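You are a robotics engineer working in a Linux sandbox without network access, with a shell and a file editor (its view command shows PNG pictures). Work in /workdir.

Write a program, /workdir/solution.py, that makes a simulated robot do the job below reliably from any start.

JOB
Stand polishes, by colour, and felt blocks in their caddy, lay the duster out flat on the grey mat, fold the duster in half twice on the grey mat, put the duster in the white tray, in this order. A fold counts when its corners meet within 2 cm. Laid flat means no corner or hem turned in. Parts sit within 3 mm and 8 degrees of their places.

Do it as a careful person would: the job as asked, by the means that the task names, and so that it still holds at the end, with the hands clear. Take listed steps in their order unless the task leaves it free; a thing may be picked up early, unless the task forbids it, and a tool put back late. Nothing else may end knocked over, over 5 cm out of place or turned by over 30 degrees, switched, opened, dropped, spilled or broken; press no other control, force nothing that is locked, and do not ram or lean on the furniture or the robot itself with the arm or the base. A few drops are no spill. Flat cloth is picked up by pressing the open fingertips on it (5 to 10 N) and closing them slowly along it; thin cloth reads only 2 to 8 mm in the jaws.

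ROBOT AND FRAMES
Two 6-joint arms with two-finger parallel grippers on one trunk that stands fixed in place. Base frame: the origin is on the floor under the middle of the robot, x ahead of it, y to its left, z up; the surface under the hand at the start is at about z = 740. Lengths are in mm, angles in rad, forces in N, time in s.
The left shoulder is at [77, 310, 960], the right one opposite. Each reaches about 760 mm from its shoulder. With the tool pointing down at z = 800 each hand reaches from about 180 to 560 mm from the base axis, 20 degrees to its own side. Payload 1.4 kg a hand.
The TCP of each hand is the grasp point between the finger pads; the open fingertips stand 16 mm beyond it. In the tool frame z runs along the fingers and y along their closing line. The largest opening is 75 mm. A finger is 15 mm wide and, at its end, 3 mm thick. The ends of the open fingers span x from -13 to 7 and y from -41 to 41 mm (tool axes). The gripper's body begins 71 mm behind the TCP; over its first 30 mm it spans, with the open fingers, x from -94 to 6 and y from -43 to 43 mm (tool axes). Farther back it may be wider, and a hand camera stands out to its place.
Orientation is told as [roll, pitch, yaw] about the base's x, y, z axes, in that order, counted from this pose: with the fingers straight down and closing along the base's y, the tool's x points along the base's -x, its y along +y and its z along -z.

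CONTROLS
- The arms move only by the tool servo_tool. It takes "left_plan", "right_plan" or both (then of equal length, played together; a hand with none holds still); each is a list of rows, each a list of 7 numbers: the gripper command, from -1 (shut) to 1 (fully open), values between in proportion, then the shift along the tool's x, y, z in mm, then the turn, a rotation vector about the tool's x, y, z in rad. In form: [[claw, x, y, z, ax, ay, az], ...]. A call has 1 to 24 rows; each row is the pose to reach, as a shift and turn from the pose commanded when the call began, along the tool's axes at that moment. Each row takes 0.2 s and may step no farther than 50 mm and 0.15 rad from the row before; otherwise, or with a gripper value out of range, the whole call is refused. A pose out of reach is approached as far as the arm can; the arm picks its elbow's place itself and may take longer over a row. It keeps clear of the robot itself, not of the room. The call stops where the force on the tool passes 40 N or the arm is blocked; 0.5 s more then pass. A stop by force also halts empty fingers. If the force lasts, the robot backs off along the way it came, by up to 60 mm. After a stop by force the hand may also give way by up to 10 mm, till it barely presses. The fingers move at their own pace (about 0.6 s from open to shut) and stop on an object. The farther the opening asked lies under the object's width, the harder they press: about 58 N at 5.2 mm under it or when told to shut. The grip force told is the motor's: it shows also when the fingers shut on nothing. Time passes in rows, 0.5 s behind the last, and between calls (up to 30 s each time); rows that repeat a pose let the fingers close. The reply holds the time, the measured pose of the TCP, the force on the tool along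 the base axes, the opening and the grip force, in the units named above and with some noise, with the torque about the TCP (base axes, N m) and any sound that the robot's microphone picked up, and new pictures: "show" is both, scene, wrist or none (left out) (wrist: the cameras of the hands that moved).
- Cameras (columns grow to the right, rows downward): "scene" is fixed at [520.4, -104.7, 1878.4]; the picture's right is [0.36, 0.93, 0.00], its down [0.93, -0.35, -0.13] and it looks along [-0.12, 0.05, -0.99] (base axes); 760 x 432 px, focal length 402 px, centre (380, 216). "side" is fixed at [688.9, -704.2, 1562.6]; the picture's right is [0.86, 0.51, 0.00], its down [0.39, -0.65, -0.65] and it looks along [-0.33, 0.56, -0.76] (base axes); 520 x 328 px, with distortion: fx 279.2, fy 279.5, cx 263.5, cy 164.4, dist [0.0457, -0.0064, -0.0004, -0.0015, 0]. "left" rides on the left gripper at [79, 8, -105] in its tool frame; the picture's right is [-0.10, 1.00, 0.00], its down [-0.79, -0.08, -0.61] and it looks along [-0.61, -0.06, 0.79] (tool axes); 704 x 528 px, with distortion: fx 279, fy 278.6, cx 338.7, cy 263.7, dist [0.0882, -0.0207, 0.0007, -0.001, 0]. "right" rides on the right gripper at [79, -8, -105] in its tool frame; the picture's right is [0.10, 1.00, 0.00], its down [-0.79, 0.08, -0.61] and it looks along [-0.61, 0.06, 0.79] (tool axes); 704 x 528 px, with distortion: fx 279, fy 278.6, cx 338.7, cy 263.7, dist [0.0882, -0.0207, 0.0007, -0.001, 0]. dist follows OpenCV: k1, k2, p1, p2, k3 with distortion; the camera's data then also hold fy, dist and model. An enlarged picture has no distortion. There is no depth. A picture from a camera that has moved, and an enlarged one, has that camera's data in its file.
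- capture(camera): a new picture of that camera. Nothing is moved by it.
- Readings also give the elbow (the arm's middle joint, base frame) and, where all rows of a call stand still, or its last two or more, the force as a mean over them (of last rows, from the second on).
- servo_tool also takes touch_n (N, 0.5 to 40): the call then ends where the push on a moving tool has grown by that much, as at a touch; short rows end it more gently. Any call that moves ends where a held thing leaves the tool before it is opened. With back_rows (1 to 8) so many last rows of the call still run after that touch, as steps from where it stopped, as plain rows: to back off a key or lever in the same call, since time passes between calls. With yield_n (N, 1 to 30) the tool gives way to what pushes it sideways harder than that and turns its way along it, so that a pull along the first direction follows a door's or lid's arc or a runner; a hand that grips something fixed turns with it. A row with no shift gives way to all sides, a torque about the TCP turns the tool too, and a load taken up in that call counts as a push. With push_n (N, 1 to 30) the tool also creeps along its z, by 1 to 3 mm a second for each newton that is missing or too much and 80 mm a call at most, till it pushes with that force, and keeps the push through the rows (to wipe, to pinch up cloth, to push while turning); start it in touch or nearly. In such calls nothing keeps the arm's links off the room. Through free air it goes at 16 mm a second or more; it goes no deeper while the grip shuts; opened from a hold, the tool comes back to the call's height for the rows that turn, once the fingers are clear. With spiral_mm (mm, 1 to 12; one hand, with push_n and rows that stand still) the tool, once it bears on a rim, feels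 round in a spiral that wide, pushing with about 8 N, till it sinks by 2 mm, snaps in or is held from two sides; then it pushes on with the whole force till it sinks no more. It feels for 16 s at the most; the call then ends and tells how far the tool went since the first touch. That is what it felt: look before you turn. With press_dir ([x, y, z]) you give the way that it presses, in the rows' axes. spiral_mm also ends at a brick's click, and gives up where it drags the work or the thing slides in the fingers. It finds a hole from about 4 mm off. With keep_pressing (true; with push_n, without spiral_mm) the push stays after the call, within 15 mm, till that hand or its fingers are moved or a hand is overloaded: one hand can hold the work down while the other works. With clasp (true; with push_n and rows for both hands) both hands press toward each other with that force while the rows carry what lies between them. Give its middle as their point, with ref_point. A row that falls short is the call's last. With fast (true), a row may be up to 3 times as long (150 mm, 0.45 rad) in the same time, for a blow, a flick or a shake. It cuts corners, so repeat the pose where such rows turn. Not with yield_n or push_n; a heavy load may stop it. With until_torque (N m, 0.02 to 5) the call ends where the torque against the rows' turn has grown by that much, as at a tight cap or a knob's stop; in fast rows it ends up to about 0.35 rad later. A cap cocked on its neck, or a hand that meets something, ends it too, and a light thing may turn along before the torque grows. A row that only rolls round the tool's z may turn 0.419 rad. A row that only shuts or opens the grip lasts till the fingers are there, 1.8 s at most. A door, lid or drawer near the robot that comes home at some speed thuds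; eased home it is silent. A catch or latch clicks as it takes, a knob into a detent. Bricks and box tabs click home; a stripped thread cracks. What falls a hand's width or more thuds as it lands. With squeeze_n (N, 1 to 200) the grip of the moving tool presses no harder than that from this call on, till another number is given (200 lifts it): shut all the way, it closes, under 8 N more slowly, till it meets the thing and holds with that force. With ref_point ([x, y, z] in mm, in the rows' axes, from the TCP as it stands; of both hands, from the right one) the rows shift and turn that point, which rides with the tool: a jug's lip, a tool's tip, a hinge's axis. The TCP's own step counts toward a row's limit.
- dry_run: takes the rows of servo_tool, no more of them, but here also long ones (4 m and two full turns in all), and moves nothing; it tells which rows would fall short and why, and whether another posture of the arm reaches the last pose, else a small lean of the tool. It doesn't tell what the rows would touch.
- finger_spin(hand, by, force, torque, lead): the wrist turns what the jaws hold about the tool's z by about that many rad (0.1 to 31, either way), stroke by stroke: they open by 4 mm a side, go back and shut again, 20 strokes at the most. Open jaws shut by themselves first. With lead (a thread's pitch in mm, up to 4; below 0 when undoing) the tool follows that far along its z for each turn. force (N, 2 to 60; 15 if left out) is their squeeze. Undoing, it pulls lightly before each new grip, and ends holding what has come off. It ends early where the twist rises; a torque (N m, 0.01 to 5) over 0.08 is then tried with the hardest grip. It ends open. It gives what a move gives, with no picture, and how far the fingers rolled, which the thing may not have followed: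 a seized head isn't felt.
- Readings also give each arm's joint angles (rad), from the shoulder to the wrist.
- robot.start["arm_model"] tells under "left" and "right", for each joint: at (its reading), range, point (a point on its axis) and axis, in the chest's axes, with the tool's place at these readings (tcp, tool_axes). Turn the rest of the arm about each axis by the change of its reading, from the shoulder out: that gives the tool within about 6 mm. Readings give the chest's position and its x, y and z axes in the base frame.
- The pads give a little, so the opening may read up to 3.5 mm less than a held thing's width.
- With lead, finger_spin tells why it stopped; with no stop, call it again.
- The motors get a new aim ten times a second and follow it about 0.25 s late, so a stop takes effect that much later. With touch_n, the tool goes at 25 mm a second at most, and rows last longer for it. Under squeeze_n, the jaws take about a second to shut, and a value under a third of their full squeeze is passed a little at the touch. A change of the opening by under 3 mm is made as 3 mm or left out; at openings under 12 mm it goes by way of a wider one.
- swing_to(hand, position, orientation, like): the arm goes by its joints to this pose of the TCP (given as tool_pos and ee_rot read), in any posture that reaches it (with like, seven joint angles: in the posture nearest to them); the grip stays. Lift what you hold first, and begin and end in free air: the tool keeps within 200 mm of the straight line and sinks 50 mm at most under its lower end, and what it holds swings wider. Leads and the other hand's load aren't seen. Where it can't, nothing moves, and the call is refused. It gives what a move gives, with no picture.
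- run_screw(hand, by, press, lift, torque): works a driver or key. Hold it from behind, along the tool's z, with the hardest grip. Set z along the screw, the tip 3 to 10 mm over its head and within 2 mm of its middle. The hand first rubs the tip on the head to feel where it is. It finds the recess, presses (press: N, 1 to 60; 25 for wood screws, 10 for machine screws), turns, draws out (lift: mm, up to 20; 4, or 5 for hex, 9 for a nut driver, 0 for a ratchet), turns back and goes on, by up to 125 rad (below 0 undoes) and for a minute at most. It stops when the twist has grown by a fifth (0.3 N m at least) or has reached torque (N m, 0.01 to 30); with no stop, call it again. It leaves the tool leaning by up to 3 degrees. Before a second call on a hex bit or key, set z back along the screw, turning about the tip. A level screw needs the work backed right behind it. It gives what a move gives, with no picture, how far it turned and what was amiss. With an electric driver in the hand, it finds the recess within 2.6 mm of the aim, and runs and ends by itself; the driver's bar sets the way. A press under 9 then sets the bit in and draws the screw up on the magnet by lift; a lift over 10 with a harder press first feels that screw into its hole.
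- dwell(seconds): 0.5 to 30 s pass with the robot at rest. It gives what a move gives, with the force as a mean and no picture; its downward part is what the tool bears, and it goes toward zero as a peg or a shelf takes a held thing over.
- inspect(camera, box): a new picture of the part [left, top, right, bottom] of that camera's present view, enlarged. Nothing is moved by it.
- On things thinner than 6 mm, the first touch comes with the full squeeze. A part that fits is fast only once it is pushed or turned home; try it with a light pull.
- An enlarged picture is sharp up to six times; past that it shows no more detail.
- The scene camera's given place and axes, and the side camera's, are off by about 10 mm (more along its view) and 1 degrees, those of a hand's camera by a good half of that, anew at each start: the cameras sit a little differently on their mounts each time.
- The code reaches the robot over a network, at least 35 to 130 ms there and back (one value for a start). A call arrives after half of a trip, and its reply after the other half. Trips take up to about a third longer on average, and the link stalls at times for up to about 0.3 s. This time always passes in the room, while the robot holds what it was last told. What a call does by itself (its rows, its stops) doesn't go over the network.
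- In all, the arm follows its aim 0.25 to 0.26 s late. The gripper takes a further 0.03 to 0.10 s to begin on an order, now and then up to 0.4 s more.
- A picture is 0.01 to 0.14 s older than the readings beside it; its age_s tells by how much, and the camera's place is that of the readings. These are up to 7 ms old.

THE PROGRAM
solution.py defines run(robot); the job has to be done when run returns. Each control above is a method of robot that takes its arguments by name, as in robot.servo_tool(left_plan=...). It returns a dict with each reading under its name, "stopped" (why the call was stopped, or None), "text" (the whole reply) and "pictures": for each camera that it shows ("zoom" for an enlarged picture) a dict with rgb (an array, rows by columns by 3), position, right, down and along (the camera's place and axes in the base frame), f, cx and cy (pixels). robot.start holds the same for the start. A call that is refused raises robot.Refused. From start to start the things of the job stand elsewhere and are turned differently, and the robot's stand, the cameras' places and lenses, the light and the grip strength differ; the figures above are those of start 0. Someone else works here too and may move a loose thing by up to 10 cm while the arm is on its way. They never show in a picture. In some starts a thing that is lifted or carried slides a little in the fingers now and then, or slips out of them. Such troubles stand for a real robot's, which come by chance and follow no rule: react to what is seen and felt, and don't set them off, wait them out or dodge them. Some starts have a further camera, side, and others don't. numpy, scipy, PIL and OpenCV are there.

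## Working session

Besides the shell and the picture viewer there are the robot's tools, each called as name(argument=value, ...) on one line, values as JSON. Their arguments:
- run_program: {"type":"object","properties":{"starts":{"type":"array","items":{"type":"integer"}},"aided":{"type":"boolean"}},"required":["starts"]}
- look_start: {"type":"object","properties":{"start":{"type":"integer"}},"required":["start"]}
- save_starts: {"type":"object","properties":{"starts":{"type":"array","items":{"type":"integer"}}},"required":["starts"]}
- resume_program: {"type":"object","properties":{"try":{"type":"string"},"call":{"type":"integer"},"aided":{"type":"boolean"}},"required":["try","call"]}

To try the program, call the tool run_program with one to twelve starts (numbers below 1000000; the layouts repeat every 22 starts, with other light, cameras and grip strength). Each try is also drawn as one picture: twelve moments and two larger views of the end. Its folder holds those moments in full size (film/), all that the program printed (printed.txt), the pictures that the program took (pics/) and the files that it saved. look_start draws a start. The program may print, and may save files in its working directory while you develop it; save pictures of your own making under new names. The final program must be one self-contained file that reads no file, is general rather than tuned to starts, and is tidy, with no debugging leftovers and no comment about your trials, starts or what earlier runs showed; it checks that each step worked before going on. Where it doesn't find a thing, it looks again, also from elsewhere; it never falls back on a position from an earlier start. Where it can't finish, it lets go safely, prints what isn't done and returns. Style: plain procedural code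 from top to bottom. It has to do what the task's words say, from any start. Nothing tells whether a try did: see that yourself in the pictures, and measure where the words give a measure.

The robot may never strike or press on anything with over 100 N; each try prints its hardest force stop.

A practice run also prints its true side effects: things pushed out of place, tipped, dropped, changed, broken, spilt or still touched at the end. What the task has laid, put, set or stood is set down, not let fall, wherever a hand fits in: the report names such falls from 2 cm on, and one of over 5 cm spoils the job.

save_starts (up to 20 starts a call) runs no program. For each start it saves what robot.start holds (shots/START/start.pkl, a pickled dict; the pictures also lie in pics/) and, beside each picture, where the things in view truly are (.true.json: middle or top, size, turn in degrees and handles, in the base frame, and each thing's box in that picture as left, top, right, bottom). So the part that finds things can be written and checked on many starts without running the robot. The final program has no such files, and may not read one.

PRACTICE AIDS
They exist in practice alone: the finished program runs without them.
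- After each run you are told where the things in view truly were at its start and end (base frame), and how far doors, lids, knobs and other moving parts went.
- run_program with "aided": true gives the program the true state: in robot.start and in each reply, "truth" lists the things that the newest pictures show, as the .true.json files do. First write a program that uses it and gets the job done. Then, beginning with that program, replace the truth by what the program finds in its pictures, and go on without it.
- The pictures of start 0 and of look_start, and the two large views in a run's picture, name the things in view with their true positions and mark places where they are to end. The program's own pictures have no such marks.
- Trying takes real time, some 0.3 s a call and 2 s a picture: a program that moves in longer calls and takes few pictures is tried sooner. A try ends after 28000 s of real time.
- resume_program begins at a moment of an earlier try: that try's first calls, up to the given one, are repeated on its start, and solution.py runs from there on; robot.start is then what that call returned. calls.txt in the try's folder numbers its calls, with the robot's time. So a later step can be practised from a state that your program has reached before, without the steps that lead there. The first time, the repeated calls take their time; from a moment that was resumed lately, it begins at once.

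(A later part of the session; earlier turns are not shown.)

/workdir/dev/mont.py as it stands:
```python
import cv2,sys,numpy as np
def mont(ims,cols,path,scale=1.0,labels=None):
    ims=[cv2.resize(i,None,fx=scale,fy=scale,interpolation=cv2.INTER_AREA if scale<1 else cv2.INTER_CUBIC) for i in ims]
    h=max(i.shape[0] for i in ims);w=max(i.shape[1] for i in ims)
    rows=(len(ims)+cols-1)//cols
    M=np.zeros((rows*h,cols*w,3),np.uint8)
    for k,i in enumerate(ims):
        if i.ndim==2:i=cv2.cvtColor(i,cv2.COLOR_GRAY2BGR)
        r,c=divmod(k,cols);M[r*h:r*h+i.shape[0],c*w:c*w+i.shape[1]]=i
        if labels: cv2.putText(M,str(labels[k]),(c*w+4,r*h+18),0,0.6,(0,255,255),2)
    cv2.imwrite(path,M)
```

run_program(starts=[0,3,4,6,7,8,10,20], aided=true)

```text
start 0: the program ran to its end; ended at 595 s after 273 calls; force stops 0; side effects: none; picture: runs/068_start0/film.png
truly, at the start (base frame, mm): polish caddy middle [556.0, 348.0, 757.0], turned 83.0 degrees; coarse polish middle [439.0, 284.0, 786.0], turned -103.0 degrees; medium polish middle [328.0, 224.0, 786.0], turned -22.0 degrees; fine polish middle [454.0, 396.0, 786.0], turned 95.0 degrees; felt block middle [388.0, 392.0, 772.0], turned 153.0 degrees; felt block middle [422.0, 205.0, 772.0], turned 134.0 degrees; duster middle [405.0, -380.0, 750.0], its own corners [[315.0, -250.0, 741.0], [282.0, -456.0, 741.0], [477.0, -502.0, 741.0], [502.0, -267.0, 741.0]], 52% lying open; grey mat top [475.0, -30.0, 742.0], turned -90.0 degrees; white tray top [663.0, -394.0, 744.0], turned -77.0 degrees
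truly, at the end (base frame, mm): polish caddy middle [556.0, 348.0, 757.0], turned 83.0 degrees; coarse polish middle [439.0, 284.0, 786.0], turned -103.0 degrees; medium polish middle [327.0, 222.0, 786.0], turned -23.0 degrees; fine polish middle [454.0, 396.0, 786.0], turned 95.0 degrees; felt block middle [388.0, 392.0, 772.0], turned 153.0 degrees; felt block middle [422.0, 205.0, 772.0], turned 134.0 degrees; duster middle [448.0, -50.0, 744.0], its own corners [[310.0, 117.0, 743.0], [315.0, -182.0, 743.0], [582.0, -208.0, 743.0], [605.0, 87.0, 744.0]], 99% lying open; grey mat top [475.0, -30.0, 742.0], turned -90.0 degrees; white tray top [663.0, -394.0, 744.0], turned -77.0 degrees

start 3: the program ran to its end; ended at 933 s after 442 calls; force stops 0; side effects: none; picture: runs/068_start3/film.png
truly, at the start (base frame, mm): polish caddy middle [589.0, 420.0, 757.0], turned 112.0 degrees; coarse polish middle [455.0, 392.0, 786.0], turned -70.0 degrees; medium polish middle [458.0, 278.0, 787.0], turned 126.0 degrees; fine polish middle [385.0, 570.0, 786.0], turned -64.0 degrees; felt block middle [318.0, 472.0, 772.0], turned 108.0 degrees; felt block middle [353.0, 387.0, 772.0], turned -59.0 degrees; duster middle [388.0, -279.0, 740.0], its own corners [[237.0, -125.0, 720.0], [238.0, -426.0, 728.0], [538.0, -427.0, 741.0], [533.0, -125.0, 742.0]], 100% lying open; grey mat top [475.0, 70.0, 742.0], turned -90.0 degrees; white tray top [687.0, -272.0, 744.0], turned -82.0 degrees
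truly, at the end (base frame, mm): polish caddy middle [589.0, 420.0, 757.0], turned 112.0 degrees; coarse polish middle [455.0, 392.0, 786.0], turned -70.0 degrees; medium polish middle [458.0, 278.0, 787.0], turned 126.0 degrees; fine polish middle [385.0, 570.0, 786.0], turned -64.0 degrees; felt block middle [318.0, 472.0, 772.0], turned 108.0 degrees; felt block middle [353.0, 387.0, 772.0], turned -59.0 degrees; duster middle [449.0, 60.0, 744.0], its own corners [[590.0, -99.0, 747.0], [613.0, 194.0, 743.0], [314.0, 216.0, 743.0], [308.0, -63.0, 743.0]], 98% lying open; grey mat top [475.0, 70.0, 742.0], turned -90.0 degrees; white tray top [687.0, -272.0, 744.0], turned -82.0 degrees

start 4: the program ran to its end; ended at 1103 s after 524 calls; force stops 0; side effects: none; picture: runs/068_start4/film.png
truly, at the start (base frame, mm): polish caddy middle [496.0, 389.0, 757.0], turned -81.0 degrees; coarse polish middle [300.0, 326.0, 786.0], turned 17.0 degrees; medium polish middle [386.0, 318.0, 786.0], turned -26.0 degrees; fine polish middle [346.0, 387.0, 786.0], turned 40.0 degrees; felt block middle [290.0, 466.0, 772.0], turned -96.0 degrees; felt block middle [268.0, 257.0, 772.0], turned 26.0 degrees; duster middle [347.0, -395.0, 741.0], its own corners [[200.0, -229.0, 741.0], [187.0, -530.0, 726.0], [485.0, -554.0, 741.0], [503.0, -253.0, 742.0]], 100% lying open; grey mat top [425.0, 20.0, 742.0], turned -90.0 degrees; white tray top [621.0, -333.0, 744.0], turned -93.0 degrees
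truly, at the end (base frame, mm): polish caddy middle [496.0, 389.0, 757.0], turned -81.0 degrees; coarse polish middle [300.0, 326.0, 786.0], turned 17.0 degrees; medium polish middle [386.0, 318.0, 786.0], turned -26.0 degrees; fine polish middle [346.0, 387.0, 786.0], turned 40.0 degrees; felt block middle [290.0, 466.0, 772.0], turned -96.0 degrees; felt block middle [268.0, 257.0, 772.0], turned 26.0 degrees; duster middle [502.0, 8.0, 752.0], its own corners [[393.0, 96.0, 749.0], [502.0, -84.0, 743.0], [615.0, -99.0, 743.0], [573.0, 101.0, 744.0]], 57% lying open; grey mat top [425.0, 20.0, 742.0], turned -90.0 degrees; white tray top [621.0, -333.0, 744.0], turned -93.0 degrees

start 6: the program ran to its end; ended at 770 s after 347 calls; force stops 0; side effects: none; picture: runs/068_start6/film.png
truly, at the start (base frame, mm): polish caddy middle [581.0, 400.0, 757.0], turned -66.0 degrees; coarse polish middle [392.0, 336.0, 786.0], turned -116.0 degrees; medium polish middle [459.0, 255.0, 786.0], turned 37.0 degrees; fine polish middle [301.0, 363.0, 786.0], turned -175.0 degrees; felt block middle [372.0, 416.0, 772.0], turned 16.0 degrees; felt block middle [301.0, 259.0, 772.0], turned -130.0 degrees; duster middle [392.0, -308.0, 740.0], its own corners [[246.0, -142.0, 737.0], [239.0, -443.0, 716.0], [530.0, -468.0, 741.0], [548.0, -166.0, 744.0]], 100% lying open; grey mat top [475.0, 20.0, 742.0], turned -90.0 degrees; white tray top [673.0, -306.0, 744.0], turned -85.0 degrees
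truly, at the end (base frame, mm): polish caddy middle [581.0, 400.0, 757.0], turned -66.0 degrees; coarse polish middle [392.0, 336.0, 786.0], turned -116.0 degrees; medium polish middle [459.0, 255.0, 786.0], turned 37.0 degrees; fine polish middle [301.0, 363.0, 786.0], turned -175.0 degrees; felt block middle [372.0, 416.0, 772.0], turned 16.0 degrees; felt block middle [301.0, 259.0, 772.0], turned -130.0 degrees; duster middle [400.0, -35.0, 749.0], its own corners [[337.0, 19.0, 743.0], [507.0, -122.0, 746.0], [529.0, 88.0, 751.0], [256.0, 68.0, 740.0]], 67% lying open; grey mat top [475.0, 20.0, 742.0], turned -90.0 degrees; white tray top [673.0, -306.0, 744.0], turned -85.0 degrees

start 7: the program ran to its end; ended at 746 s after 339 calls; force stops 0; side effects: none; picture: runs/068_start7/film.png
truly, at the start (base frame, mm): polish caddy middle [581.0, 479.0, 757.0], turned -109.0 degrees; coarse polish middle [408.0, 454.0, 786.0], turned 50.0 degrees; medium polish middle [449.0, 345.0, 786.0], turned 28.0 degrees; fine polish middle [425.0, 568.0, 786.0], turned 168.0 degrees; felt block middle [321.0, 576.0, 772.0], turned 9.0 degrees; felt block middle [315.0, 399.0, 772.0], turned 22.0 degrees; duster middle [399.0, -238.0, 742.0], its own corners [[263.0, -64.0, 743.0], [237.0, -363.0, 718.0], [529.0, -403.0, 741.0], [562.0, -117.0, 741.0]], 100% lying open; grey mat top [475.0, 120.0, 742.0], turned -90.0 degrees; white tray top [671.0, -224.0, 744.0], turned -64.0 degrees
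truly, at the end (base frame, mm): polish caddy middle [581.0, 479.0, 757.0], turned -109.0 degrees; coarse polish middle [408.0, 454.0, 786.0], turned 50.0 degrees; medium polish middle [449.0, 345.0, 786.0], turned 28.0 degrees; fine polish middle [425.0, 568.0, 786.0], turned 168.0 degrees; felt block middle [321.0, 576.0, 772.0], turned 9.0 degrees; felt block middle [315.0, 399.0, 772.0], turned 22.0 degrees; duster middle [557.0, 97.0, 748.0], its own corners [[379.0, 140.0, 743.0], [558.0, -19.0, 746.0], [517.0, 56.0, 743.0], [618.0, 233.0, 743.0]], 63% lying open; grey mat top [475.0, 120.0, 742.0], turned -90.0 degrees; white tray top [671.0, -224.0, 744.0], turned -64.0 degrees

start 8: the program ran to its end; ended at 858 s after 423 calls; force stops 0; side effects: none; picture: runs/068_start8/film.png
truly, at the start (base frame, mm): polish caddy middle [497.0, 359.0, 757.0], turned 98.0 degrees; coarse polish middle [328.0, 359.0, 786.0], turned -107.0 degrees; medium polish middle [319.0, 235.0, 786.0], turned 44.0 degrees; fine polish middle [359.0, 516.0, 786.0], turned -120.0 degrees; felt block middle [269.0, 418.0, 772.0], turned -112.0 degrees; felt block middle [320.0, 301.0, 772.0], turned -92.0 degrees; duster middle [349.0, -304.0, 741.0], its own corners [[199.0, -140.0, 740.0], [188.0, -442.0, 733.0], [490.0, -461.0, 741.0], [502.0, -159.0, 745.0]], 100% lying open; grey mat top [425.0, 20.0, 742.0], turned -90.0 degrees; white tray top [638.0, -335.0, 744.0], turned -91.0 degrees
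truly, at the end (base frame, mm): polish caddy middle [498.0, 359.0, 757.0], turned 99.0 degrees; coarse polish middle [328.0, 359.0, 786.0], turned -107.0 degrees; medium polish middle [316.0, 237.0, 786.0], turned 44.0 degrees; fine polish middle [359.0, 516.0, 786.0], turned -120.0 degrees; felt block middle [269.0, 418.0, 772.0], turned -112.0 degrees; felt block middle [320.0, 301.0, 772.0], turned -92.0 degrees; duster middle [434.0, 24.0, 744.0], its own corners [[290.0, 177.0, 743.0], [576.0, 171.0, 760.0], [571.0, -123.0, 743.0], [294.0, -105.0, 743.0]], 97% lying open; grey mat top [425.0, 20.0, 742.0], turned -90.0 degrees; white tray top [638.0, -335.0, 744.0], turned -91.0 degrees

start 10: the program ran to its end; ended at 1021 s after 465 calls; force stops 0; side effects: none; picture: runs/068_start10/film.png
truly, at the start (base frame, mm): polish caddy middle [523.0, 510.0, 757.0], turned 108.0 degrees; coarse polish middle [406.0, 521.0, 786.0], turned -124.0 degrees; medium polish middle [302.0, 413.0, 786.0], turned 31.0 degrees; fine polish middle [270.0, 577.0, 786.0], turned -176.0 degrees; felt block middle [363.0, 642.0, 772.0], turned 42.0 degrees; felt block middle [380.0, 422.0, 772.0], turned -103.0 degrees; duster middle [345.0, -246.0, 741.0], its own corners [[189.0, -90.0, 735.0], [191.0, -389.0, 735.0], [493.0, -395.0, 741.0], [492.0, -95.0, 742.0]], 100% lying open; grey mat top [425.0, 170.0, 742.0], turned -90.0 degrees; white tray top [604.0, -192.0, 744.0], turned -94.0 degrees; tray middle [604.0, -192.0, 752.0], turned -94.0 degrees
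truly, at the end (base frame, mm): polish caddy middle [523.0, 510.0, 757.0], turned 108.0 degrees; coarse polish middle [406.0, 521.0, 786.0], turned -124.0 degrees; medium polish middle [302.0, 413.0, 786.0], turned 31.0 degrees; fine polish middle [270.0, 577.0, 786.0], turned -176.0 degrees; felt block middle [363.0, 642.0, 772.0], turned 42.0 degrees; felt block middle [380.0, 422.0, 772.0], turned -103.0 degrees; duster middle [596.0, 133.0, 754.0], its own corners [[668.0, 229.0, 746.0], [638.0, 245.0, 748.0], [570.0, 100.0, 760.0], [611.0, -49.0, 744.0]], 33% lying open; grey mat top [425.0, 170.0, 742.0], turned -90.0 degrees; white tray top [604.0, -192.0, 744.0], turned -94.0 degrees

start 20: the program ran to its end; ended at 841 s after 454 calls; force stops 0; side effects: none; picture: runs/068_start20/film.png
truly, at the start (base frame, mm): polish caddy middle [510.0, 441.0, 757.0], turned 81.0 degrees; coarse polish middle [333.0, 326.0, 786.0], turned -57.0 degrees; medium polish middle [416.0, 314.0, 786.0], turned -75.0 degrees; fine polish middle [377.0, 472.0, 786.0], turned -98.0 degrees; felt block middle [301.0, 494.0, 772.0], turned 177.0 degrees; felt block middle [365.0, 392.0, 772.0], turned -94.0 degrees; duster middle [405.0, -280.0, 750.0], its own corners [[315.0, -150.0, 741.0], [282.0, -356.0, 741.0], [477.0, -402.0, 741.0], [502.0, -167.0, 741.0]], 52% lying open; grey mat top [475.0, 70.0, 742.0], turned -90.0 degrees; white tray top [665.0, -265.0, 744.0], turned -79.0 degrees
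truly, at the end (base frame, mm): polish caddy middle [510.0, 441.0, 757.0], turned 81.0 degrees; coarse polish middle [333.0, 326.0, 786.0], turned -57.0 degrees; medium polish middle [441.0, 375.0, 756.0], turned -5.0 degrees; fine polish middle [377.0, 472.0, 786.0], turned -98.0 degrees; felt block middle [301.0, 494.0, 772.0], turned 177.0 degrees; felt block middle [365.0, 392.0, 772.0], turned -94.0 degrees; duster middle [378.0, 5.0, 748.0], its own corners [[441.0, -75.0, 743.0], [447.0, -64.0, 748.0], [458.0, -65.0, 744.0], [448.0, -61.0, 744.0]], 27% lying open; grey mat top [475.0, 70.0, 742.0], turned -90.0 degrees; white tray top [665.0, -265.0, 744.0], turned -79.0 degrees
```

```bash
cd /workdir; for d in runs/068_*; do echo == $d; grep -vE "saved|W1|span| P " $d/dev.txt | sed 's/^\[[0-9]* //; s/, /,/g' | cut -c1-150; done
```

```text
== runs/068_start0
102] L None A 0.47 [199,233,187,207] [28,4,0,9] 0.52
127] L drag A 0.50 [198,238,183,220] [23,4,1,6] 0.54
161] L drag A 0.77 [234,244,262,292] [1,5,11,8] 0.82
186] SO -1 [('l',-78,1.5),('r',101,2.0)]
220] L shake A 0.91 [269,295,298,284] [2,2,2,5] 0.95
244] L pull A 0.94 [269,297,296,293] [2,2,2,2] 0.99
268] L pull A 0.92 [270,295,291,294] [3,2,1,1] 0.97
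299] SO 1 [('l',0,2.2),('r',0,2.0)]
329] L shake A 0.94 [270,293,293,290] [2,2,1,1] 0.99
352] L pull A 0.94 [271,294,295,297] [1,2,1,1] 0.99
376] L pull A 0.93 [271,292,294,295] [1,2,1,1] 0.98
405] SO -1 [('l',-47,1.8),('r',43,2.0)]
437] L shake A 0.91 [272,294,295,280] [0,2,1,3] 0.95
462] L pull A 0.95 [284,294,296,292] [2,2,1,2] 0.99
486] L pull A 0.96 [301,293,294,293] [1,2,2,2] 1.0
517] SO 1 [('l',-2,2.0),('r',-2,2.0)]
548] L shake A 0.94 [272,292,296,295] [3,1,2,2] 0.98
570] L pull A 0.94 [279,294,296,297] [0,2,2,1] 1.0
595] EXC ,line 40,in cycles
    d=core.lay_out(way,ow);log('LAID t %.0f'%(STATE['robot'].t-t0),I(corners()[:,:2]-STATE['mat'][:2,3]));save('laid%d'%trial)
  File "/workdir/dev/core.py",line 1871,in lay_out
    raise Unfinished("the duster will not lie flat")
core.Unfinished: the duster will not lie flat

== runs/068_start10
97] L None A 0.97 [299,298,302,297] [0,1,1,2] 1.0
133] L drag A 0.86 [216,299,267,308] [0,1,0,3] 0.93
158] L pull A 0.97 [301,299,292,291] [1,1,3,2] 1.0
180] L pull A 0.98 [300,299,295,296] [1,2,3,1] 1.0
180] LAID t 83 [[-139,162],[-161,-134],[140,-159],[157,141]]
226] F1 [[-6,3],[-3,4]]
278] call 152 servo_tool stopped: stopped in row 8 (right hand): the held thing left the tool; the commanded pose is now the measured one []
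305] F2 B-T [[2,5],[2,3]] W [2.5,1.7] g [17,16,-9,-16] rel [[-2,10],[-9,1],[6,-4],[4,-7]] max 19.0
305] L None A 0.24 [143,149,145,124] [9,0,8,12] 0.26
332] SO 1 [('l',-95,0.0),('r',84,2.5)]
375] L shake A 0.37 [259,170,164,143] [3,22,4,3] 0.41
394] call 206 servo_tool stopped: stopped in row 7 (right hand): the held thing left the tool; the commanded pose is now the measured one []
400] SO -1 [('l',-80,2.5),('r',99,0.0)]
434] L shake A 0.34 [128,220,119,232] [36,0,1,15] 0.37
483] L drag A 0.39 [141,254,123,231] [4,4,7,17] 0.43
505] peel left -9 2.2
528] L peel A 0.36 [117,214,147,211] [60,5,2,22] 0.39
547] SO 1 [('l',-14,3.4),('r',-14,0.0)]
582] L shake A 0.29 [212,210,253,140] [32,1,21,3] 0.34
631] L drag A 0.43 [221,185,276,151] [23,14,3,1] 0.47
654] peel left -58 1.7
674] L peel A 0.46 [259,179,271,123] [17,16,12,8] 0.51
698] SO -1 [('l',-55,2.5),('r',-55,0.0)]
733] L shake A 0.31 [210,166,246,100] [37,4,75,0] 0.35
769] L drag A 0.30 [209,168,233,101] [34,6,78,1] 0.35
775] call 356 servo_tool stopped: None ['left hand out of reach,approached as far as the arm can: row 16 (row 16: the arm would meet the other arm; sh
776] call 357 servo_tool stopped: None ['left hand out of reach,approached as far as the arm can: row 2 (row 2: the arm would meet the other arm; shor
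778] call 359 servo_tool stopped: None ['left hand out of reach,approached as far as the arm can: row 1 (row 1: the arm would meet the other arm; shor
779] call 360 servo_tool stopped: stopped in row 1 (left hand): the arm was blocked (arm near the other arm); the commanded pose is now the measured o
780] call 361 servo_tool stopped: stopped in row 4 (left hand): the arm was blocked (arm near the other arm); the commanded pose is now the measured o
784] call 363 servo_tool stopped: stopped in row 1 (left hand): the arm was blocked (arm near the other arm); the commanded pose is now the measured o
784] SO 1 [('l',32,0.0),('r',32,0.0)]
796] L missed A 0.30 [209,167,234,101] [34,6,74,1] 0.35
802] call 373 servo_tool stopped: None ['left hand out of reach,approached as far as the arm can: row 15 (row 15: the arm would meet the other arm; sh
806] call 376 servo_tool stopped: None ['left hand out of reach,approached as far as the arm can: row 1 (row 1: the arm would meet the other arm; shor
807] call 377 servo_tool stopped: None ['left hand out of reach,approached as far as the arm can: row 1 (row 1: the arm would meet the other arm; shor
808] call 378 servo_tool stopped: None ['left hand out of reach,approached as far as the arm can: row 1 (row 1: the arm would meet the other arm; shor
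813] call 380 servo_tool stopped: None ['left hand out of reach,approached as far as the arm can: row 2 (row 2: the arm would meet the other arm; shor
813] SO 1 [('l',32,0.0),('r',32,1.7)]
850] L shake A 0.41 [252,186,165,145] [3,62,6,19] 0.46
867] call 403 servo_tool stopped: stopped in row 6 (left hand): the held thing left the tool; the commanded pose is now the measured one []
872] peel left -82 2.5
897] L peel A 0.27 [148,148,129,114] [5,28,8,16] 0.3
926] SO -1 [('l',-103,3.9),('r',76,2.0)]
930] call 425 servo_tool stopped: None ["right hand out of reach,approached as far as the arm can: row 7 (row 7: the arm can't take that pose from thi
950] call 433 servo_tool stopped: None ["left hand out of reach,approached as far as the arm can: row 1 (row 1: the arm can't take that pose from this
960] L shake A 0.24 [175,106,160,185] [10,9,6,1] 0.27
979] SO 1 [('l',-28,1.7),('r',-28,3.9)]
1021] EXC ,line 40,in cycles
    d=core.lay_out(way,ow);log('LAID t %.0f'%(STATE['robot'].t-t0),I(corners()[:,:2]-STATE['mat'][:2,3]));save('laid%d'%trial)
  File "/workdir/dev/core.py",line 1871,in lay_out
    raise Unfinished("the duster will not lie flat")
core.Unfinished: the duster will not lie flat

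== runs/068_start20
95] L None A 0.47 [200,233,187,206] [79,4,1,9] 0.52
133] L drag A 0.56 [202,277,188,208] [95,3,1,12] 0.6
170] L drag A 0.72 [300,252,260,174] [1,1,1,2] 0.76
193] SO 1 [('l',12,1.9),('r',12,2.9)]
224] L shake A 0.93 [288,291,293,298] [0,2,2,1] 0.98
246] L pull A 0.95 [295,294,298,299] [0,2,1,2] 0.99
268] L pull A 0.96 [296,294,299,298] [1,3,1,2] 0.99
268] LAID t 173 [[-156,155],[-165,-144],[132,-157],[144,139]]
320] F1 [[-6,6],[-5,4]]
396] F2 B-T [[6,5],[4,5]] W [2.6,1.8] g [13,16,-18,-20] rel [[-1,9],[-9,-4],[9,1],[0,-6]] max 18.7
396] L None A 0.24 [157,140,138,138] [5,6,6,10] 0.27
402] call 213 servo_tool stopped: None ['left hand out of reach,approached as far as the arm can: row 16 (row 16: the arm would meet the other arm; sh
406] call 216 servo_tool stopped: None ['left hand out of reach,approached as far as the arm can: row 1 (row 1: the arm would meet the other arm; shor
407] call 217 servo_tool stopped: None ['left hand out of reach,approached as far as the arm can: row 1 (row 1: the arm would meet the other arm; shor
408] call 218 servo_tool stopped: stopped in row 3 (left hand): the arm was blocked (arm near the other arm); the commanded pose is now the measured o
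412] call 220 servo_tool stopped: None ['left hand out of reach,approached as far as the arm can: row 2 (row 2: the arm would meet the other arm; shor
412] SO 1 [('l',41,2.2),('r',41,0.0)]
416] call 223 servo_tool stopped: None ['right hand out of reach,approached as far as the arm can: row 3 (row 3: the arm would meet the other arm; sho
417] call 224 servo_tool stopped: None ['left hand out of reach,approached as far as the arm can: row 1 (row 1: the arm would meet the other arm; shor
418] call 225 servo_tool stopped: None ['left hand out of reach,approached as far as the arm can: row 1 (row 1: the arm would meet the other arm; shor
419] call 226 servo_tool stopped: None ['left hand out of reach,approached as far as the arm can: row 1 (row 1: the arm would meet the other arm; shor
420] call 227 servo_tool stopped: None ['left hand out of reach,approached as far as the arm can: row 1 (row 1: the arm would meet the other arm; shor
421] call 228 servo_tool stopped: None ['left hand out of reach,approached as far as the arm can: row 1 (row 1: the arm would meet the other arm; shor
422] call 229 servo_tool stopped: None ['left hand out of reach,approached as far as the arm can: row 2 (row 2: the arm would meet the other arm; shor
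422] call 230 servo_tool stopped: None ['left hand out of reach,approached as far as the arm can: row 1 (row 1: the arm would meet the other arm; shor
426] call 232 servo_tool stopped: None ['left hand out of reach,approached as far as the arm can: row 3 (row 3: the arm would meet the other arm; shor
427] call 233 servo_tool stopped: None ['left hand out of reach,approached as far as the arm can: row 1 (row 1: the arm would meet the other arm; shor
431] L shake A 0.20 [157,142,124,137] [1,18,10,16] 0.27
437] call 238 servo_tool stopped: None ['left hand out of reach,approached as far as the arm can: row 19 (row 19: the arm would meet the other arm; sh
440] call 240 servo_tool stopped: None ['left hand out of reach,approached as far as the arm can: row 2 (row 2: the arm would meet the other arm; shor
441] call 242 servo_tool stopped: None ['left hand out of reach,approached as far as the arm can: row 1 (row 1: the arm would meet the other arm; shor
443] call 243 servo_tool stopped: None ['left hand out of reach,approached as far as the arm can: row 3 (row 3: the arm would meet the other arm; shor
447] call 245 servo_tool stopped: None ['right hand out of reach,approached as far as the arm can: row 1 (row 1: the arm would meet the other arm; sho
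447] SO -1 [('l',-46,0.0),('r',-46,0.0)]
462] L missed A 0.24 [157,142,124,137] [9,13,10,16] 0.27
470] call 256 servo_tool stopped: None ['left hand out of reach,approached as far as the arm can: row 4 (row 4: the arm would meet the other arm; shor
471] call 257 servo_tool stopped: None ['left hand out of reach,approached as far as the arm can: row 4 (row 4: the arm would meet the other arm; shor
472] call 258 servo_tool stopped: None ['left hand out of reach,approached as far as the arm can: row 1 (row 1: the arm would meet the other arm; shor
473] call 259 servo_tool stopped: None ['left hand out of reach,approached as far as the arm can: row 1 (row 1: the arm would meet the other arm; shor
474] call 260 servo_tool stopped: None ['left hand out of reach,approached as far as the arm can: row 2 (row 2: the arm would meet the other arm; shor
479] call 262 servo_tool stopped: stopped in row 3 (left hand): the arm was blocked (arm near the other arm); the commanded pose is now the measured o
479] SO -1 [('l',-46,0.0),('r',-46,0.0)]
493] L missed A 0.24 [156,142,123,138] [8,12,10,16] 0.27
500] call 272 servo_tool stopped: None ['left hand out of reach,approached as far as the arm can: row 20 (row 20: the arm would meet the other arm; sh
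501] call 273 servo_tool stopped: None ['left hand out of reach,approached as far as the arm can: row 1 (row 1: the arm would meet the other arm; shor
502] call 274 servo_tool stopped: None ['left hand out of reach,approached as far as the arm can: row 2 (row 2: the arm would meet the other arm; shor
503] call 275 servo_tool stopped: None ['left hand out of reach,approached as far as the arm can: row 1 (row 1: the arm would meet the other arm; shor
504] call 276 servo_tool stopped: None ['left hand out of reach,approached as far as the arm can: row 1 (row 1: the arm would meet the other arm; shor
506] call 277 servo_tool stopped: stopped in row 9 (left hand): the arm was blocked (arm near the other arm); the commanded pose is now the measured o
510] call 279 servo_tool stopped: None ['left hand out of reach,approached as far as the arm can: row 2 (row 2: the arm would meet the other arm; shor
510] SO -1 [('l',-45,0.0),('r',-45,0.0)]
525] L missed A 0.24 [156,142,123,138] [8,12,10,16] 0.27
532] call 289 servo_tool stopped: None ['left hand out of reach,approached as far as the arm can: row 20 (row 20: the arm would meet the other arm; sh
533] call 290 servo_tool stopped: None ['left hand out of reach,approached as far as the arm can: row 1 (row 1: the arm would meet the other arm; shor
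534] call 291 servo_tool stopped: None ['left hand out of reach,approached as far as the arm can: row 3 (row 3: the arm would meet the other arm; shor
535] call 292 servo_tool stopped: None ['left hand out of reach,approached as far as the arm can: row 1 (row 1: the arm would meet the other arm; shor
535] call 293 servo_tool stopped: None ['left hand out of reach,approached as far as the arm can: row 1 (row 1: the arm would meet the other arm; shor
538] call 294 servo_tool stopped: stopped in row 12 (left hand): the arm was blocked (arm near the other arm); the commanded pose is now the measured 
543] call 296 servo_tool stopped: None ['left hand out of reach,approached as far as the arm can: row 2 (row 2: the arm would meet the other arm; shor
543] SO -1 [('l',-45,0.0),('r',-45,0.0)]
558] L missed A 0.24 [156,142,123,138] [8,12,10,17] 0.27
564] call 306 servo_tool stopped: None ['left hand out of reach,approached as far as the arm can: row 20 (row 20: the arm would meet the other arm; sh
565] call 307 servo_tool stopped: None ['left hand out of reach,approached as far as the arm can: row 1 (row 1: the arm would meet the other arm; shor
567] call 308 servo_tool stopped: None ['left hand out of reach,approached as far as the arm can: row 5 (row 5: the arm would meet the other arm; shor
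568] call 309 servo_tool stopped: None ['left hand out of reach,approached as far as the arm can: row 1 (row 1: the arm would meet the other arm; shor
568] call 310 servo_tool stopped: None ['left hand out of reach,approached as far as the arm can: row 1 (row 1: the arm would meet the other arm; shor
570] call 311 servo_tool stopped: stopped in row 7 (left hand): the arm was blocked (arm near the other arm); the commanded pose is now the measured o
575] call 313 servo_tool stopped: stopped in row 2 (left hand): the arm was blocked (arm near the other arm); the commanded pose is now the measured o
575] SO -1 [('l',-45,0.0),('r',-45,0.0)]
589] L missed A 0.24 [156,142,123,138] [8,12,10,16] 0.27
596] call 323 servo_tool stopped: None ['left hand out of reach,approached as far as the arm can: row 20 (row 20: the arm would meet the other arm; sh
597] call 324 servo_tool stopped: None ['left hand out of reach,approached as far as the arm can: row 1 (row 1: the arm would meet the other arm; shor
598] call 325 servo_tool stopped: None ['left hand out of reach,approached as far as the arm can: row 2 (row 2: the arm would meet the other arm; shor
599] call 326 servo_tool stopped: None ['left hand out of reach,approached as far as the arm can: row 1 (row 1: the arm would meet the other arm; shor
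600] call 327 servo_tool stopped: None ['left hand out of reach,approached as far as the arm can: row 1 (row 1: the arm would meet the other arm; shor
602] call 328 servo_tool stopped: None ['left hand out of reach,approached as far as the arm can: row 6 (row 6: the arm would meet the other arm; shor
607] call 330 servo_tool stopped: stopped in row 4 (left hand): the arm was blocked (arm near the other arm); the commanded pose is now the measured o
607] SO -1 [('l',-45,0.0),('r',-45,0.0)]
621] L missed A 0.24 [156,142,123,138] [8,12,10,16] 0.27
628] call 340 servo_tool stopped: None ['left hand out of reach,approached as far as the arm can: row 20 (row 20: the arm would meet the other arm; sh
< truncated lines 163-262 >
...ht hand): the held thing left the tool; the commanded pose is now the measured one []
571] SO 1 [('l',-8,2.2),('r',-8,2.0)]
581] call 290 servo_tool stopped: None ['left hand out of reach,approached as far as the arm can: row 12 (row 12: the arm would meet the other arm; sh
583] call 291 servo_tool stopped: None ['right hand out of reach,approached as far as the arm can: row 3 (row 3: the arm would meet the other arm; sho
604] L shake A 0.67 [257,215,292,225] [57,71,1,1] 0.71
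637] SO -1 [('l',9,2.2),('r',9,2.0)]
667] L shake A 0.75 [256,228,297,249] [36,3,3,3] 0.78
689] call 330 servo_tool stopped: stopped in row 7 (right hand): the held thing left the tool; the commanded pose is now the measured one []
694] SO 1 [('l',-6,2.0),('r',-6,2.2)]
703] call 337 servo_tool stopped: None ['left hand out of reach,approached as far as the arm can: row 11 (row 11: the arm would meet the other arm; sh
709] call 338 servo_tool stopped: None ["left hand out of reach,approached as far as the arm can: row 23 (row 23: the arm can't take that pose from th
714] call 341 servo_tool stopped: None ['left hand out of reach,approached as far as the arm can: row 2 (row 2: joint 3 at its end (1 is at the should
716] call 342 servo_tool stopped: None ['left hand out of reach,approached as far as the arm can: row 3 (row 3: the arm is stretched; short by 12.0 mm
722] L shake A 0.72 [235,200,250,285] [14,5,0,2] 0.76
750] SO -1 [('l',2,2.5),('r',2,2.2)]
777] L shake A 0.92 [259,287,298,291] [13,5,1,1] 0.96
802] L pull A 0.93 [284,294,295,290] [12,1,0,0] 0.97
824] L pull A 0.93 [284,295,296,289] [12,1,0,0] 0.97
851] call 401 servo_tool stopped: stopped in row 7 (left hand): the held thing left the tool; the commanded pose is now the measured one []
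857] SO 1 [('l',-3,2.0),('r',-3,1.5)]
888] L shake A 0.91 [278,288,294,291] [14,1,1,0] 0.95
910] L pull A 0.93 [284,288,299,294] [13,0,1,0] 0.97
933] EXC ,line 40,in cycles
    d=core.lay_out(way,ow);log('LAID t %.0f'%(STATE['robot'].t-t0),I(corners()[:,:2]-STATE['mat'][:2,3]));save('laid%d'%trial)
  File "/workdir/dev/core.py",line 1871,in lay_out
    raise Unfinished("the duster will not lie flat")
core.Unfinished: the duster will not lie flat

== runs/068_start4
96] L None A 0.98 [276,299,303,299] [1,2,0,1] 1.0
140] L drag A 0.73 [179,299,268,286] [1,2,0,2] 0.76
155] call 85 servo_tool stopped: stopped in row 6 (right hand): the held thing left the tool; the commanded pose is now the measured one []
159] SO 1 [('l',-9,2.3),('r',-9,1.7)]
188] L shake A 0.93 [293,286,287,300] [0,3,3,0] 0.98
212] L pull A 0.96 [298,287,298,299] [1,0,4,1] 1.0
235] L pull A 0.96 [298,290,296,300] [0,0,3,1] 1.0
253] SO -1 [('l',-48,2.3),('r',42,1.7)]
287] L shake A 0.92 [283,292,294,283] [1,2,2,1] 0.97
311] L pull A 0.95 [293,291,297,293] [1,1,2,1] 1.0
334] L pull A 0.96 [299,295,298,292] [1,1,1,1] 1.0
334] LAID t 238 [[-151,138],[-145,-156],[156,-151],[147,145]]
379] F1 [[-6,4],[-3,3]]
431] call 221 servo_tool stopped: stopped in row 8 (left hand): the held thing left the tool; the commanded pose is now the measured one []
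464] F2 B-T [[5,6],[3,3]] W [2.6,1.7] g [17,17,-14,-15] rel [[-8,11],[-10,4],[11,-6],[8,-9]] max 25.8
464] L None A 0.26 [140,151,162,138] [8,1,3,5] 0.28
484] call 250 servo_tool stopped: stopped in row 6 (right hand): the held thing left the tool; the commanded pose is now the measured one []
488] SO 1 [('l',-97,2.0),('r',82,3.8)]
510] call 261 servo_tool stopped: None ["left hand out of reach,approached as far as the arm can: row 1 (row 1: the arm can't take that pose from this
521] L shake A 0.45 [270,139,295,143] [1,4,8,6] 0.5
546] peel left -88 3.5
563] L peel A 0.28 [126,131,157,193] [60,7,2,2] 0.32
580] call 293 servo_tool stopped: stopped in row 6 (left hand): the held thing left the tool; the commanded pose is now the measured one []
595] L drag A 0.31 [142,137,158,203] [76,10,4,3] 0.35
634] L drag A 0.44 [145,294,139,263] [3,4,0,13] 0.48
656] peel left -1 3.5
673] L peel A 0.24 [141,141,130,137] [7,46,1,7] 0.27
701] SO -1 [('l',-16,2.0),('r',-16,3.5)]
735] L shake A 0.35 [278,145,112,212] [95,0,12,9] 0.39
742] call 364 servo_tool stopped: None ['right hand out of reach,approached as far as the arm can: row 1 (row 1: the arm would meet the other arm; sho
760] SO 1 [('l',-21,2.3),('r',-21,2.0)]
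764] call 372 servo_tool stopped: None ['right hand out of reach,approached as far as the arm can: row 2 (row 2: the arm would meet the other arm; sho
765] call 373 servo_tool stopped: None ['right hand out of reach,approached as far as the arm can: row 3 (row 3: the arm would meet the other arm; sho
769] call 375 servo_tool stopped: None ['right hand out of reach,approached as far as the arm can: row 4 (row 4: the arm would meet the other arm; sho
771] call 376 servo_tool stopped: None ['right hand out of reach,approached as far as the arm can: row 1 (row 1: the arm would meet the other arm; sho
790] L shake A 0.53 [203,213,205,200] [23,11,2,6] 0.56
814] SO -1 [('l',2,3.8),('r',2,1.2)]
846] L shake A 0.81 [227,239,299,263] [32,14,3,1] 0.86
866] SO -1 [('l',-60,1.7),('r',119,0.0)]
868] call 420 servo_tool stopped: None ['right hand out of reach,approached as far as the arm can: row 4 (row 4: joint 6 at its end (1 is at the shoul
892] call 429 servo_tool stopped: None ["left hand out of reach,approached as far as the arm can: row 1 (row 1: the arm can't take that pose from this
903] L shake A 0.39 [258,153,131,285] [9,18,12,2] 0.43
928] SO 1 [('l',-18,1.2),('r',-18,1.7)]
964] L shake A 0.87 [270,277,273,251] [1,1,17,2] 0.92
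981] call 471 servo_tool stopped: stopped in row 7 (left hand): the held thing left the tool; the commanded pose is now the measured one []
984] SO -1 [('l',-1,0.0),('r',-1,2.3)]
1017] L shake A 0.42 [201,208,137,224] [46,1,17,6] 0.48
1036] peel left -38 0.0
1046] L peel A 0.43 [204,210,139,220] [41,2,18,7] 0.48
1072] SO 1 [('l',-36,2.6),('r',-36,3.2)]
1081] call 516 servo_tool stopped: None ['left hand out of reach,approached as far as the arm can: row 7 (row 7: the arm would meet the other arm; sho
1083] call 517 servo_tool stopped: None ['left hand out of reach,approached as far as the arm can: row 2 (row 2: the arm would meet the other arm; sho
1103] EXC ictures"]["scene"]
              ~~~~~~~~~~~~~~~~~~~~~~^^^^^^^^^^^^^^^^
  File "/workdir/dev/devutil.py",line 13,in f
    if s.t>LIMIT[0]: LIMIT[0]=1e9;raise core.Unfinished('dev time limit')
                                  ^^^^^^^^^^^^^^^^^^^^^^^^^^^^^^^^^^^^^^^
core.Unfinished: dev time limit

== runs/068_start6
98] L None A 0.97 [272,300,301,301] [4,1,1,0] 1.0
140] L drag A 0.89 [242,301,271,304] [1,1,0,1] 0.95
164] L pull A 0.97 [301,296,295,302] [0,2,2,1] 1.0
187] L pull A 0.98 [302,296,297,301] [0,2,2,0] 1.0
197] call 109 servo_tool stopped: None ["right hand out of reach,approached as far as the arm can: row 5 (row 5: the arm would meet the robot's body; 
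217] SO -1 [('l',-3,2.2),('r',-3,0.0)]
251] L shake A 0.45 [255,156,201,182] [20,2,42,0] 0.48
272] peel right 57 0.0
280] L peel A 0.44 [250,150,203,188] [17,5,40,2] 0.47
316] SO 1 [('l',56,0.0),('r',56,2.3)]
330] call 156 servo_tool stopped: None ['right hand out of reach,approached as far as the arm can: row 7 (row 7: joint 4 at its end (1 is at the shoul
349] L shake A 0.32 [201,164,230,135] [12,0,2,8] 0.35
355] call 167 servo_tool stopped: None ['left hand out of reach,approached as far as the arm can: row 15 (row 15: the arm would meet the other arm; sh
356] call 168 servo_tool stopped: None ['left hand out of reach,approached as far as the arm can: row 1 (row 1: the arm would meet the other arm; shor
357] call 169 servo_tool stopped: None ['left hand out of reach,approached as far as the arm can: row 2 (row 2: the arm would meet the other arm; shor
361] call 172 servo_tool stopped: None ['right hand out of reach,approached as far as the arm can: row 7 (row 7: the arm would meet the other arm; sho
362] call 173 servo_tool stopped: None ['right hand out of reach,approached as far as the arm can: row 1 (row 1: the arm would meet the other arm; sho
366] call 175 servo_tool stopped: None ['right hand out of reach,approached as far as the arm can: row 2 (row 2: the arm would meet the other arm; sho
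366] SO -1 [('l',57,0.0),('r',57,0.0)]
377] L missed A 0.32 [199,165,230,135] [15,3,2,8] 0.35
381] call 184 servo_tool stopped: None ['right hand out of reach,approached as far as the arm can: row 2 (row 2: joint 4 at its end (1 is at the shoul
387] call 186 servo_tool stopped: None ["left hand out of reach,approached as far as the arm can: row 4 (row 4: the arm would meet the robot's body; s
388] call 187 servo_tool stopped: None ["left hand out of reach,approached as far as the arm can: row 1 (row 1: the arm would meet the robot's body; s
388] call 188 servo_tool stopped: None ["left hand out of reach,approached as far as the arm can: row 1 (row 1: the arm would meet the robot's body; s
390] call 189 servo_tool stopped: None ["left hand out of reach,approached as far as the arm can: row 2 (row 2: the arm would meet the robot's body; s
397] SO -1 [('l',14,0.0),('r',105,2.3)]
431] L shake A 0.31 [179,134,153,167] [6,9,191,16] 0.36
456] SO 1 [('l',-124,2.3),('r',55,2.9)]
480] call 226 servo_tool stopped: None ["left hand out of reach,approached as far as the arm can: row 1 (row 1: the arm can't take that pose from this
491] L shake A 0.60 [228,172,192,244] [6,0,10,2] 0.65
516] SO -1 [('l',-4,2.0),('r',-4,1.8)]
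524] call 246 servo_tool stopped: stopped in row 3 (left hand): the held thing left the tool; the commanded pose is now the measured one []
546] L shake A 0.34 [244,141,157,182] [36,0,6,4] 0.39
572] SO 1 [('l',-71,2.2),('r',-71,2.5)]
604] L shake A 0.61 [254,282,115,253] [8,42,13,23] 0.65
628] SO -1 [('l',-36,2.2),('r',-36,2.2)]
657] L shake A 0.75 [264,265,261,255] [1,31,0,10] 0.8
680] SO 1 [('l',1,0.0),('r',1,1.8)]
715] L shake A 0.50 [263,259,145,161] [4,206,4,16] 0.54
733] call 331 servo_tool stopped: stopped in row 6 (left hand): the held thing left the tool; the commanded pose is now the measured one []
738] SO -1 [('l',-53,2.0),('r',126,3.2)]
760] call 343 servo_tool stopped: None ["left hand out of reach,approached as far as the arm can: row 1 (row 1: the arm can't take that pose from this
770] EXC ,line 40,in cycles
    d=core.lay_out(way,ow);log('LAID t %.0f'%(STATE['robot'].t-t0),I(corners()[:,:2]-STATE['mat'][:2,3]));save('laid%d'%trial)
  File "/workdir/dev/core.py",line 1871,in lay_out
    raise Unfinished("the duster will not lie flat")
core.Unfinished: the duster will not lie flat

== runs/068_start7
95] L None A 0.97 [292,286,303,292] [4,1,1,0] 1.0
135] L drag A 0.88 [298,230,290,303] [2,1,2,1] 0.93
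160] L pull A 0.90 [298,229,299,301] [0,2,1,1] 0.93
181] call 103 servo_tool stopped: None ['right hand out of reach,approached as far as the arm can: row 3 (row 3: joint 4 at its end (1 is at the shoul
181] L pull A 0.88 [298,207,298,301] [0,0,1,1] 0.94
192] call 112 servo_tool stopped: None ["right hand out of reach,approached as far as the arm can: row 9 (row 9: the arm would meet the robot's body; 
198] SO -1 [('l',1,2.2),('r',1,0.0)]
231] L shake A 0.32 [248,145,285,92] [56,0,24,12] 0.37
249] call 136 servo_tool stopped: stopped in row 5 (left hand): the held thing left the tool; the commanded pose is now the measured one []
252] SO 1 [('l',-22,3.4)]
281] L shake A 0.32 [258,103,249,144] [60,4,26,1] 0.37
321] L drag A 0.32 [290,116,152,151] [70,40,13,1] 0.37
342] call 176 servo_tool stopped: stopped in row 7 (left hand): the held thing left the tool; the commanded pose is now the measured one []
346] SO -1 [('l',-95,2.2),('r',84,0.0)]
385] L shake A 0.32 [215,178,137,148] [5,23,7,12] 0.36
409] SO 1 [('l',-52,1.7),('r',-52,3.9)]
442] L shake A 0.36 [156,244,167,144] [3,14,39,1] 0.4
467] SO -1 [('l',-94,3.1),('r',85,1.7)]
490] call 236 servo_tool stopped: None ["right hand out of reach,approached as far as the arm can: row 1 (row 1: the arm can't take that pose from thi
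500] L shake A 0.39 [228,297,81,225] [2,14,8,2] 0.44
524] peel right 87 1.7
543] L peel A 0.19 [214,136,137,89] [0,3,2,2] 0.22
565] SO 1 [('l',-5,2.5)]
595] L shake A 0.27 [261,122,174,110] [2,36,0,12] 0.3
629] L drag A 0.27 [265,149,156,106] [0,42,0,2] 0.3
650] SO -1 [('l',-67,0.0),('r',-67,2.0)]
653] call 301 servo_tool stopped: stopped in row 5 (left hand): the held thing left the tool; the commanded pose is now the measured one []
687] L shake A 0.26 [204,138,245,60] [3,13,112,2] 0.31
712] SO 1 [('l',-59,1.7),('r',-59,2.2)]
746] EXC ,line 40,in cycles
    d=core.lay_out(way,ow);log('LAID t %.0f'%(STATE['robot'].t-t0),I(corners()[:,:2]-STATE['mat'][:2,3]));save('laid%d'%trial)
  File "/workdir/dev/core.py",line 1871,in lay_out
    raise Unfinished("the duster will not lie flat")
core.Unfinished: the duster will not lie flat

== runs/068_start8
96] L None A 0.99 [299,300,303,298] [0,1,0,1] 1.0
137] L drag A 0.88 [232,300,269,308] [2,1,1,0] 0.94
162] L pull A 0.98 [304,297,298,302] [1,2,1,1] 1.0
162] LAID t 66 [[-141,171],[-160,-130],[143,-151],[157,147]]
209] F1 [[-5,8],[-3,6]]
297] F2 B-T [[7,4],[6,2]] W [4.3,5.0] g [17,17,-23,-24] rel [[2,0],[-5,-11],[11,9],[-8,3]] max 26.2
297] L None A 0.26 [139,160,135,148] [11,9,11,2] 0.29
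314] call 168 servo_tool stopped: stopped in row 6 (left hand): the held thing left the tool; the commanded pose is now the measured one []
324] SO 1 [('l',-96,1.8),('r',83,1.8)]
362] L shake A 0.44 [295,146,235,153] [1,3,19,3] 0.47
386] peel left -90 1.8
402] L peel A 0.44 [273,179,161,162] [25,11,7,0] 0.48
428] SO -1 [('l',-94,2.9),('r',85,2.2)]
460] L shake A 0.61 [282,253,175,172] [4,1,19,2] 0.65
484] SO 1 [('l',26,2.2),('r',26,1.8)]
517] L shake A 0.63 [244,271,167,227] [5,18,1,13] 0.69
532] call 262 servo_tool stopped: stopped in row 7 (left hand): the held thing left the tool; the commanded pose is now the measured one []
537] SO -1 [('l',-25,2.2),('r',-25,2.2)]
564] L shake A 0.83 [276,273,261,243] [6,2,2,6] 0.87
587] L pull A 0.88 [279,296,272,242] [7,2,2,2] 0.93
611] L pull A 0.88 [279,292,264,246] [7,2,5,6] 0.92
634] SO 1 [('l',2,2.2),('r',2,2.2)]
662] L shake A 0.90 [278,290,266,256] [7,1,1,16] 0.94
680] call 334 servo_tool stopped: stopped in row 7 (left hand): the held thing left the tool; the commanded pose is now the measured one []
685] SO 1 [('l',0,2.2),('r',0,2.2)]
714] L shake A 0.92 [274,290,274,294] [8,2,1,6] 0.96
736] L pull A 0.96 [285,289,284,303] [8,1,4,0] 1.0
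760] L pull A 0.95 [284,295,283,301] [9,2,8,1] 1.0
779] SO -1 [('l',-93,1.8),('r',86,2.2)]
812] L shake A 0.92 [267,294,279,294] [12,3,9,5] 0.96
835] L pull A 0.94 [277,296,283,292] [11,3,9,4] 0.99
858] EXC ,line 40,in cycles
    d=core.lay_out(way,ow);log('LAID t %.0f'%(STATE['robot'].t-t0),I(corners()[:,:2]-STATE['mat'][:2,3]));save('laid%d'%trial)
  File "/workdir/dev/core.py",line 1871,in lay_out
    raise Unfinished("the duster will not lie flat")
core.Unfinished: the duster will not lie flat
```

```bash
cd /workdir; cat > dev/lg.sh <<'P'
# usage: lg.sh run-prefix grep-regex [max lines each]
cd /workdir; for d in $(ls -d runs/$1* | sort -V); do echo "== ${d#runs/}  warn:$(grep -c 'reach\|blocked' $d/dev.txt)"; grep -v "\] call \|saved" $d/dev.txt | grep -E "$2" | head -${3:-12} | sed 's/^\[[0-9]* //; s/, /,/g' | cut -c1-170; done
P
sh dev/lg.sh 068 " P |F2|F1|W1"; sh dev/lg.sh 068_start3 "L |SO" 8; cd dev; python3 - <<'P'
import glob,cv2
from mont import *
fs=[f for s,n in ((0,7),(7,3),(6,3),(3,3),(4,4)) for f in sorted(glob.glob('/workdir/runs/068_start%d/s[0-9]*.png'%s))[:n]]
mont([cv2.imread(f) if cv2.imread(f).shape[0]==260 else cv2.resize(cv2.imread(f),(260,260)) for f in fs],7,'/workdir/out/a.png',1,[f.split('/')[-2].split('start')[1]+' '+f.split('/')[-1][4:-4] for f in fs])
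P
```

```text
== 068_start0  warn:0
== 068_start3  warn:21
312] W1 1 [2.0,0.0] tilt [0.35,0.35] tip [[-1,1],[-2,-1]] g [17,14,11,-27]
334] F1 [[14,52],[-248,-101]]
== 068_start4  warn:10
358] W1 1 [2.6,2.3] tilt [0.35,0.35] tip [[-4,3],[-3,-1]] g [15,19,-14,-21]
379] F1 [[-6,4],[-3,3]]
410] P {'ci': 7,'op': 44,'opc': 44,'fc': 10,'oi': 11,'lean': 0.6,'skew': 3}
464] F2 B-T [[5,6],[3,3]] W [2.6,1.7] g [17,17,-14,-15] rel [[-8,11],[-10,4],[11,-6],[8,-9]] max 25.8
== 068_start6  warn:15
== 068_start7  warn:3
== 068_start8  warn:0
187] W1 1 [2.5,2.5] tilt [0.35,0.35] tip [[0,2],[0,0]] g [18,16,-19,-18]
209] F1 [[-5,8],[-3,6]]
238] P {'ci': 10,'op': 56,'opc': 56,'fc': 10,'oi': 9,'lean': 0.6,'skew': 3}
297] F2 B-T [[7,4],[6,2]] W [4.3,5.0] g [17,17,-23,-24] rel [[2,0],[-5,-11],[11,9],[-8,3]] max 26.2
== 068_start10  warn:13
204] W1 1 [2.2,2.2] tilt [0.35,0.35] tip [[-2,0],[-2,-1]] g [17,19,-16,-19]
226] F1 [[-6,3],[-3,4]]
258] P {'ci': 7,'op': 44,'opc': 44,'fc': 10,'oi': 9,'lean': 0.3,'skew': 3}
305] F2 B-T [[2,5],[2,3]] W [2.5,1.7] g [17,16,-9,-16] rel [[-2,10],[-9,1],[6,-4],[4,-7]] max 19.0
== 068_start20  warn:97
294] W1 1 [1.9,2.1] tilt [0.35,0.35] tip [[0,2],[-2,-1]] g [21,16,-12,-18]
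320] F1 [[-6,6],[-5,4]]
350] P {'ci': 7,'op': 44,'opc': 44,'fc': 10,'oi': 9,'lean': 0.3,'skew': 3}
396] F2 B-T [[6,5],[4,5]] W [2.6,1.8] g [13,16,-18,-20] rel [[-1,9],[-9,-4],[9,1],[0,-6]] max 18.7
== 068_start3  warn:21
99] L None A 0.97 [295,298,283,291] [2,2,1,8] 1.0
141] L drag A 0.92 [258,300,276,301] [2,2,1,0] 0.99
166] L pull A 0.98 [303,294,298,300] [0,1,1,0] 1.0
188] L pull A 0.98 [301,297,297,300] [0,1,1,1] 1.0
212] SO -1 [('l',-49,2.2),('r',41,1.8)]
242] L shake A 0.92 [289,298,282,285] [5,2,0,2] 0.98
264] L pull A 0.96 [297,296,293,287] [4,1,1,1] 1.0
285] L pull A 0.96 [298,296,298,292] [3,2,1,0] 1.0
```

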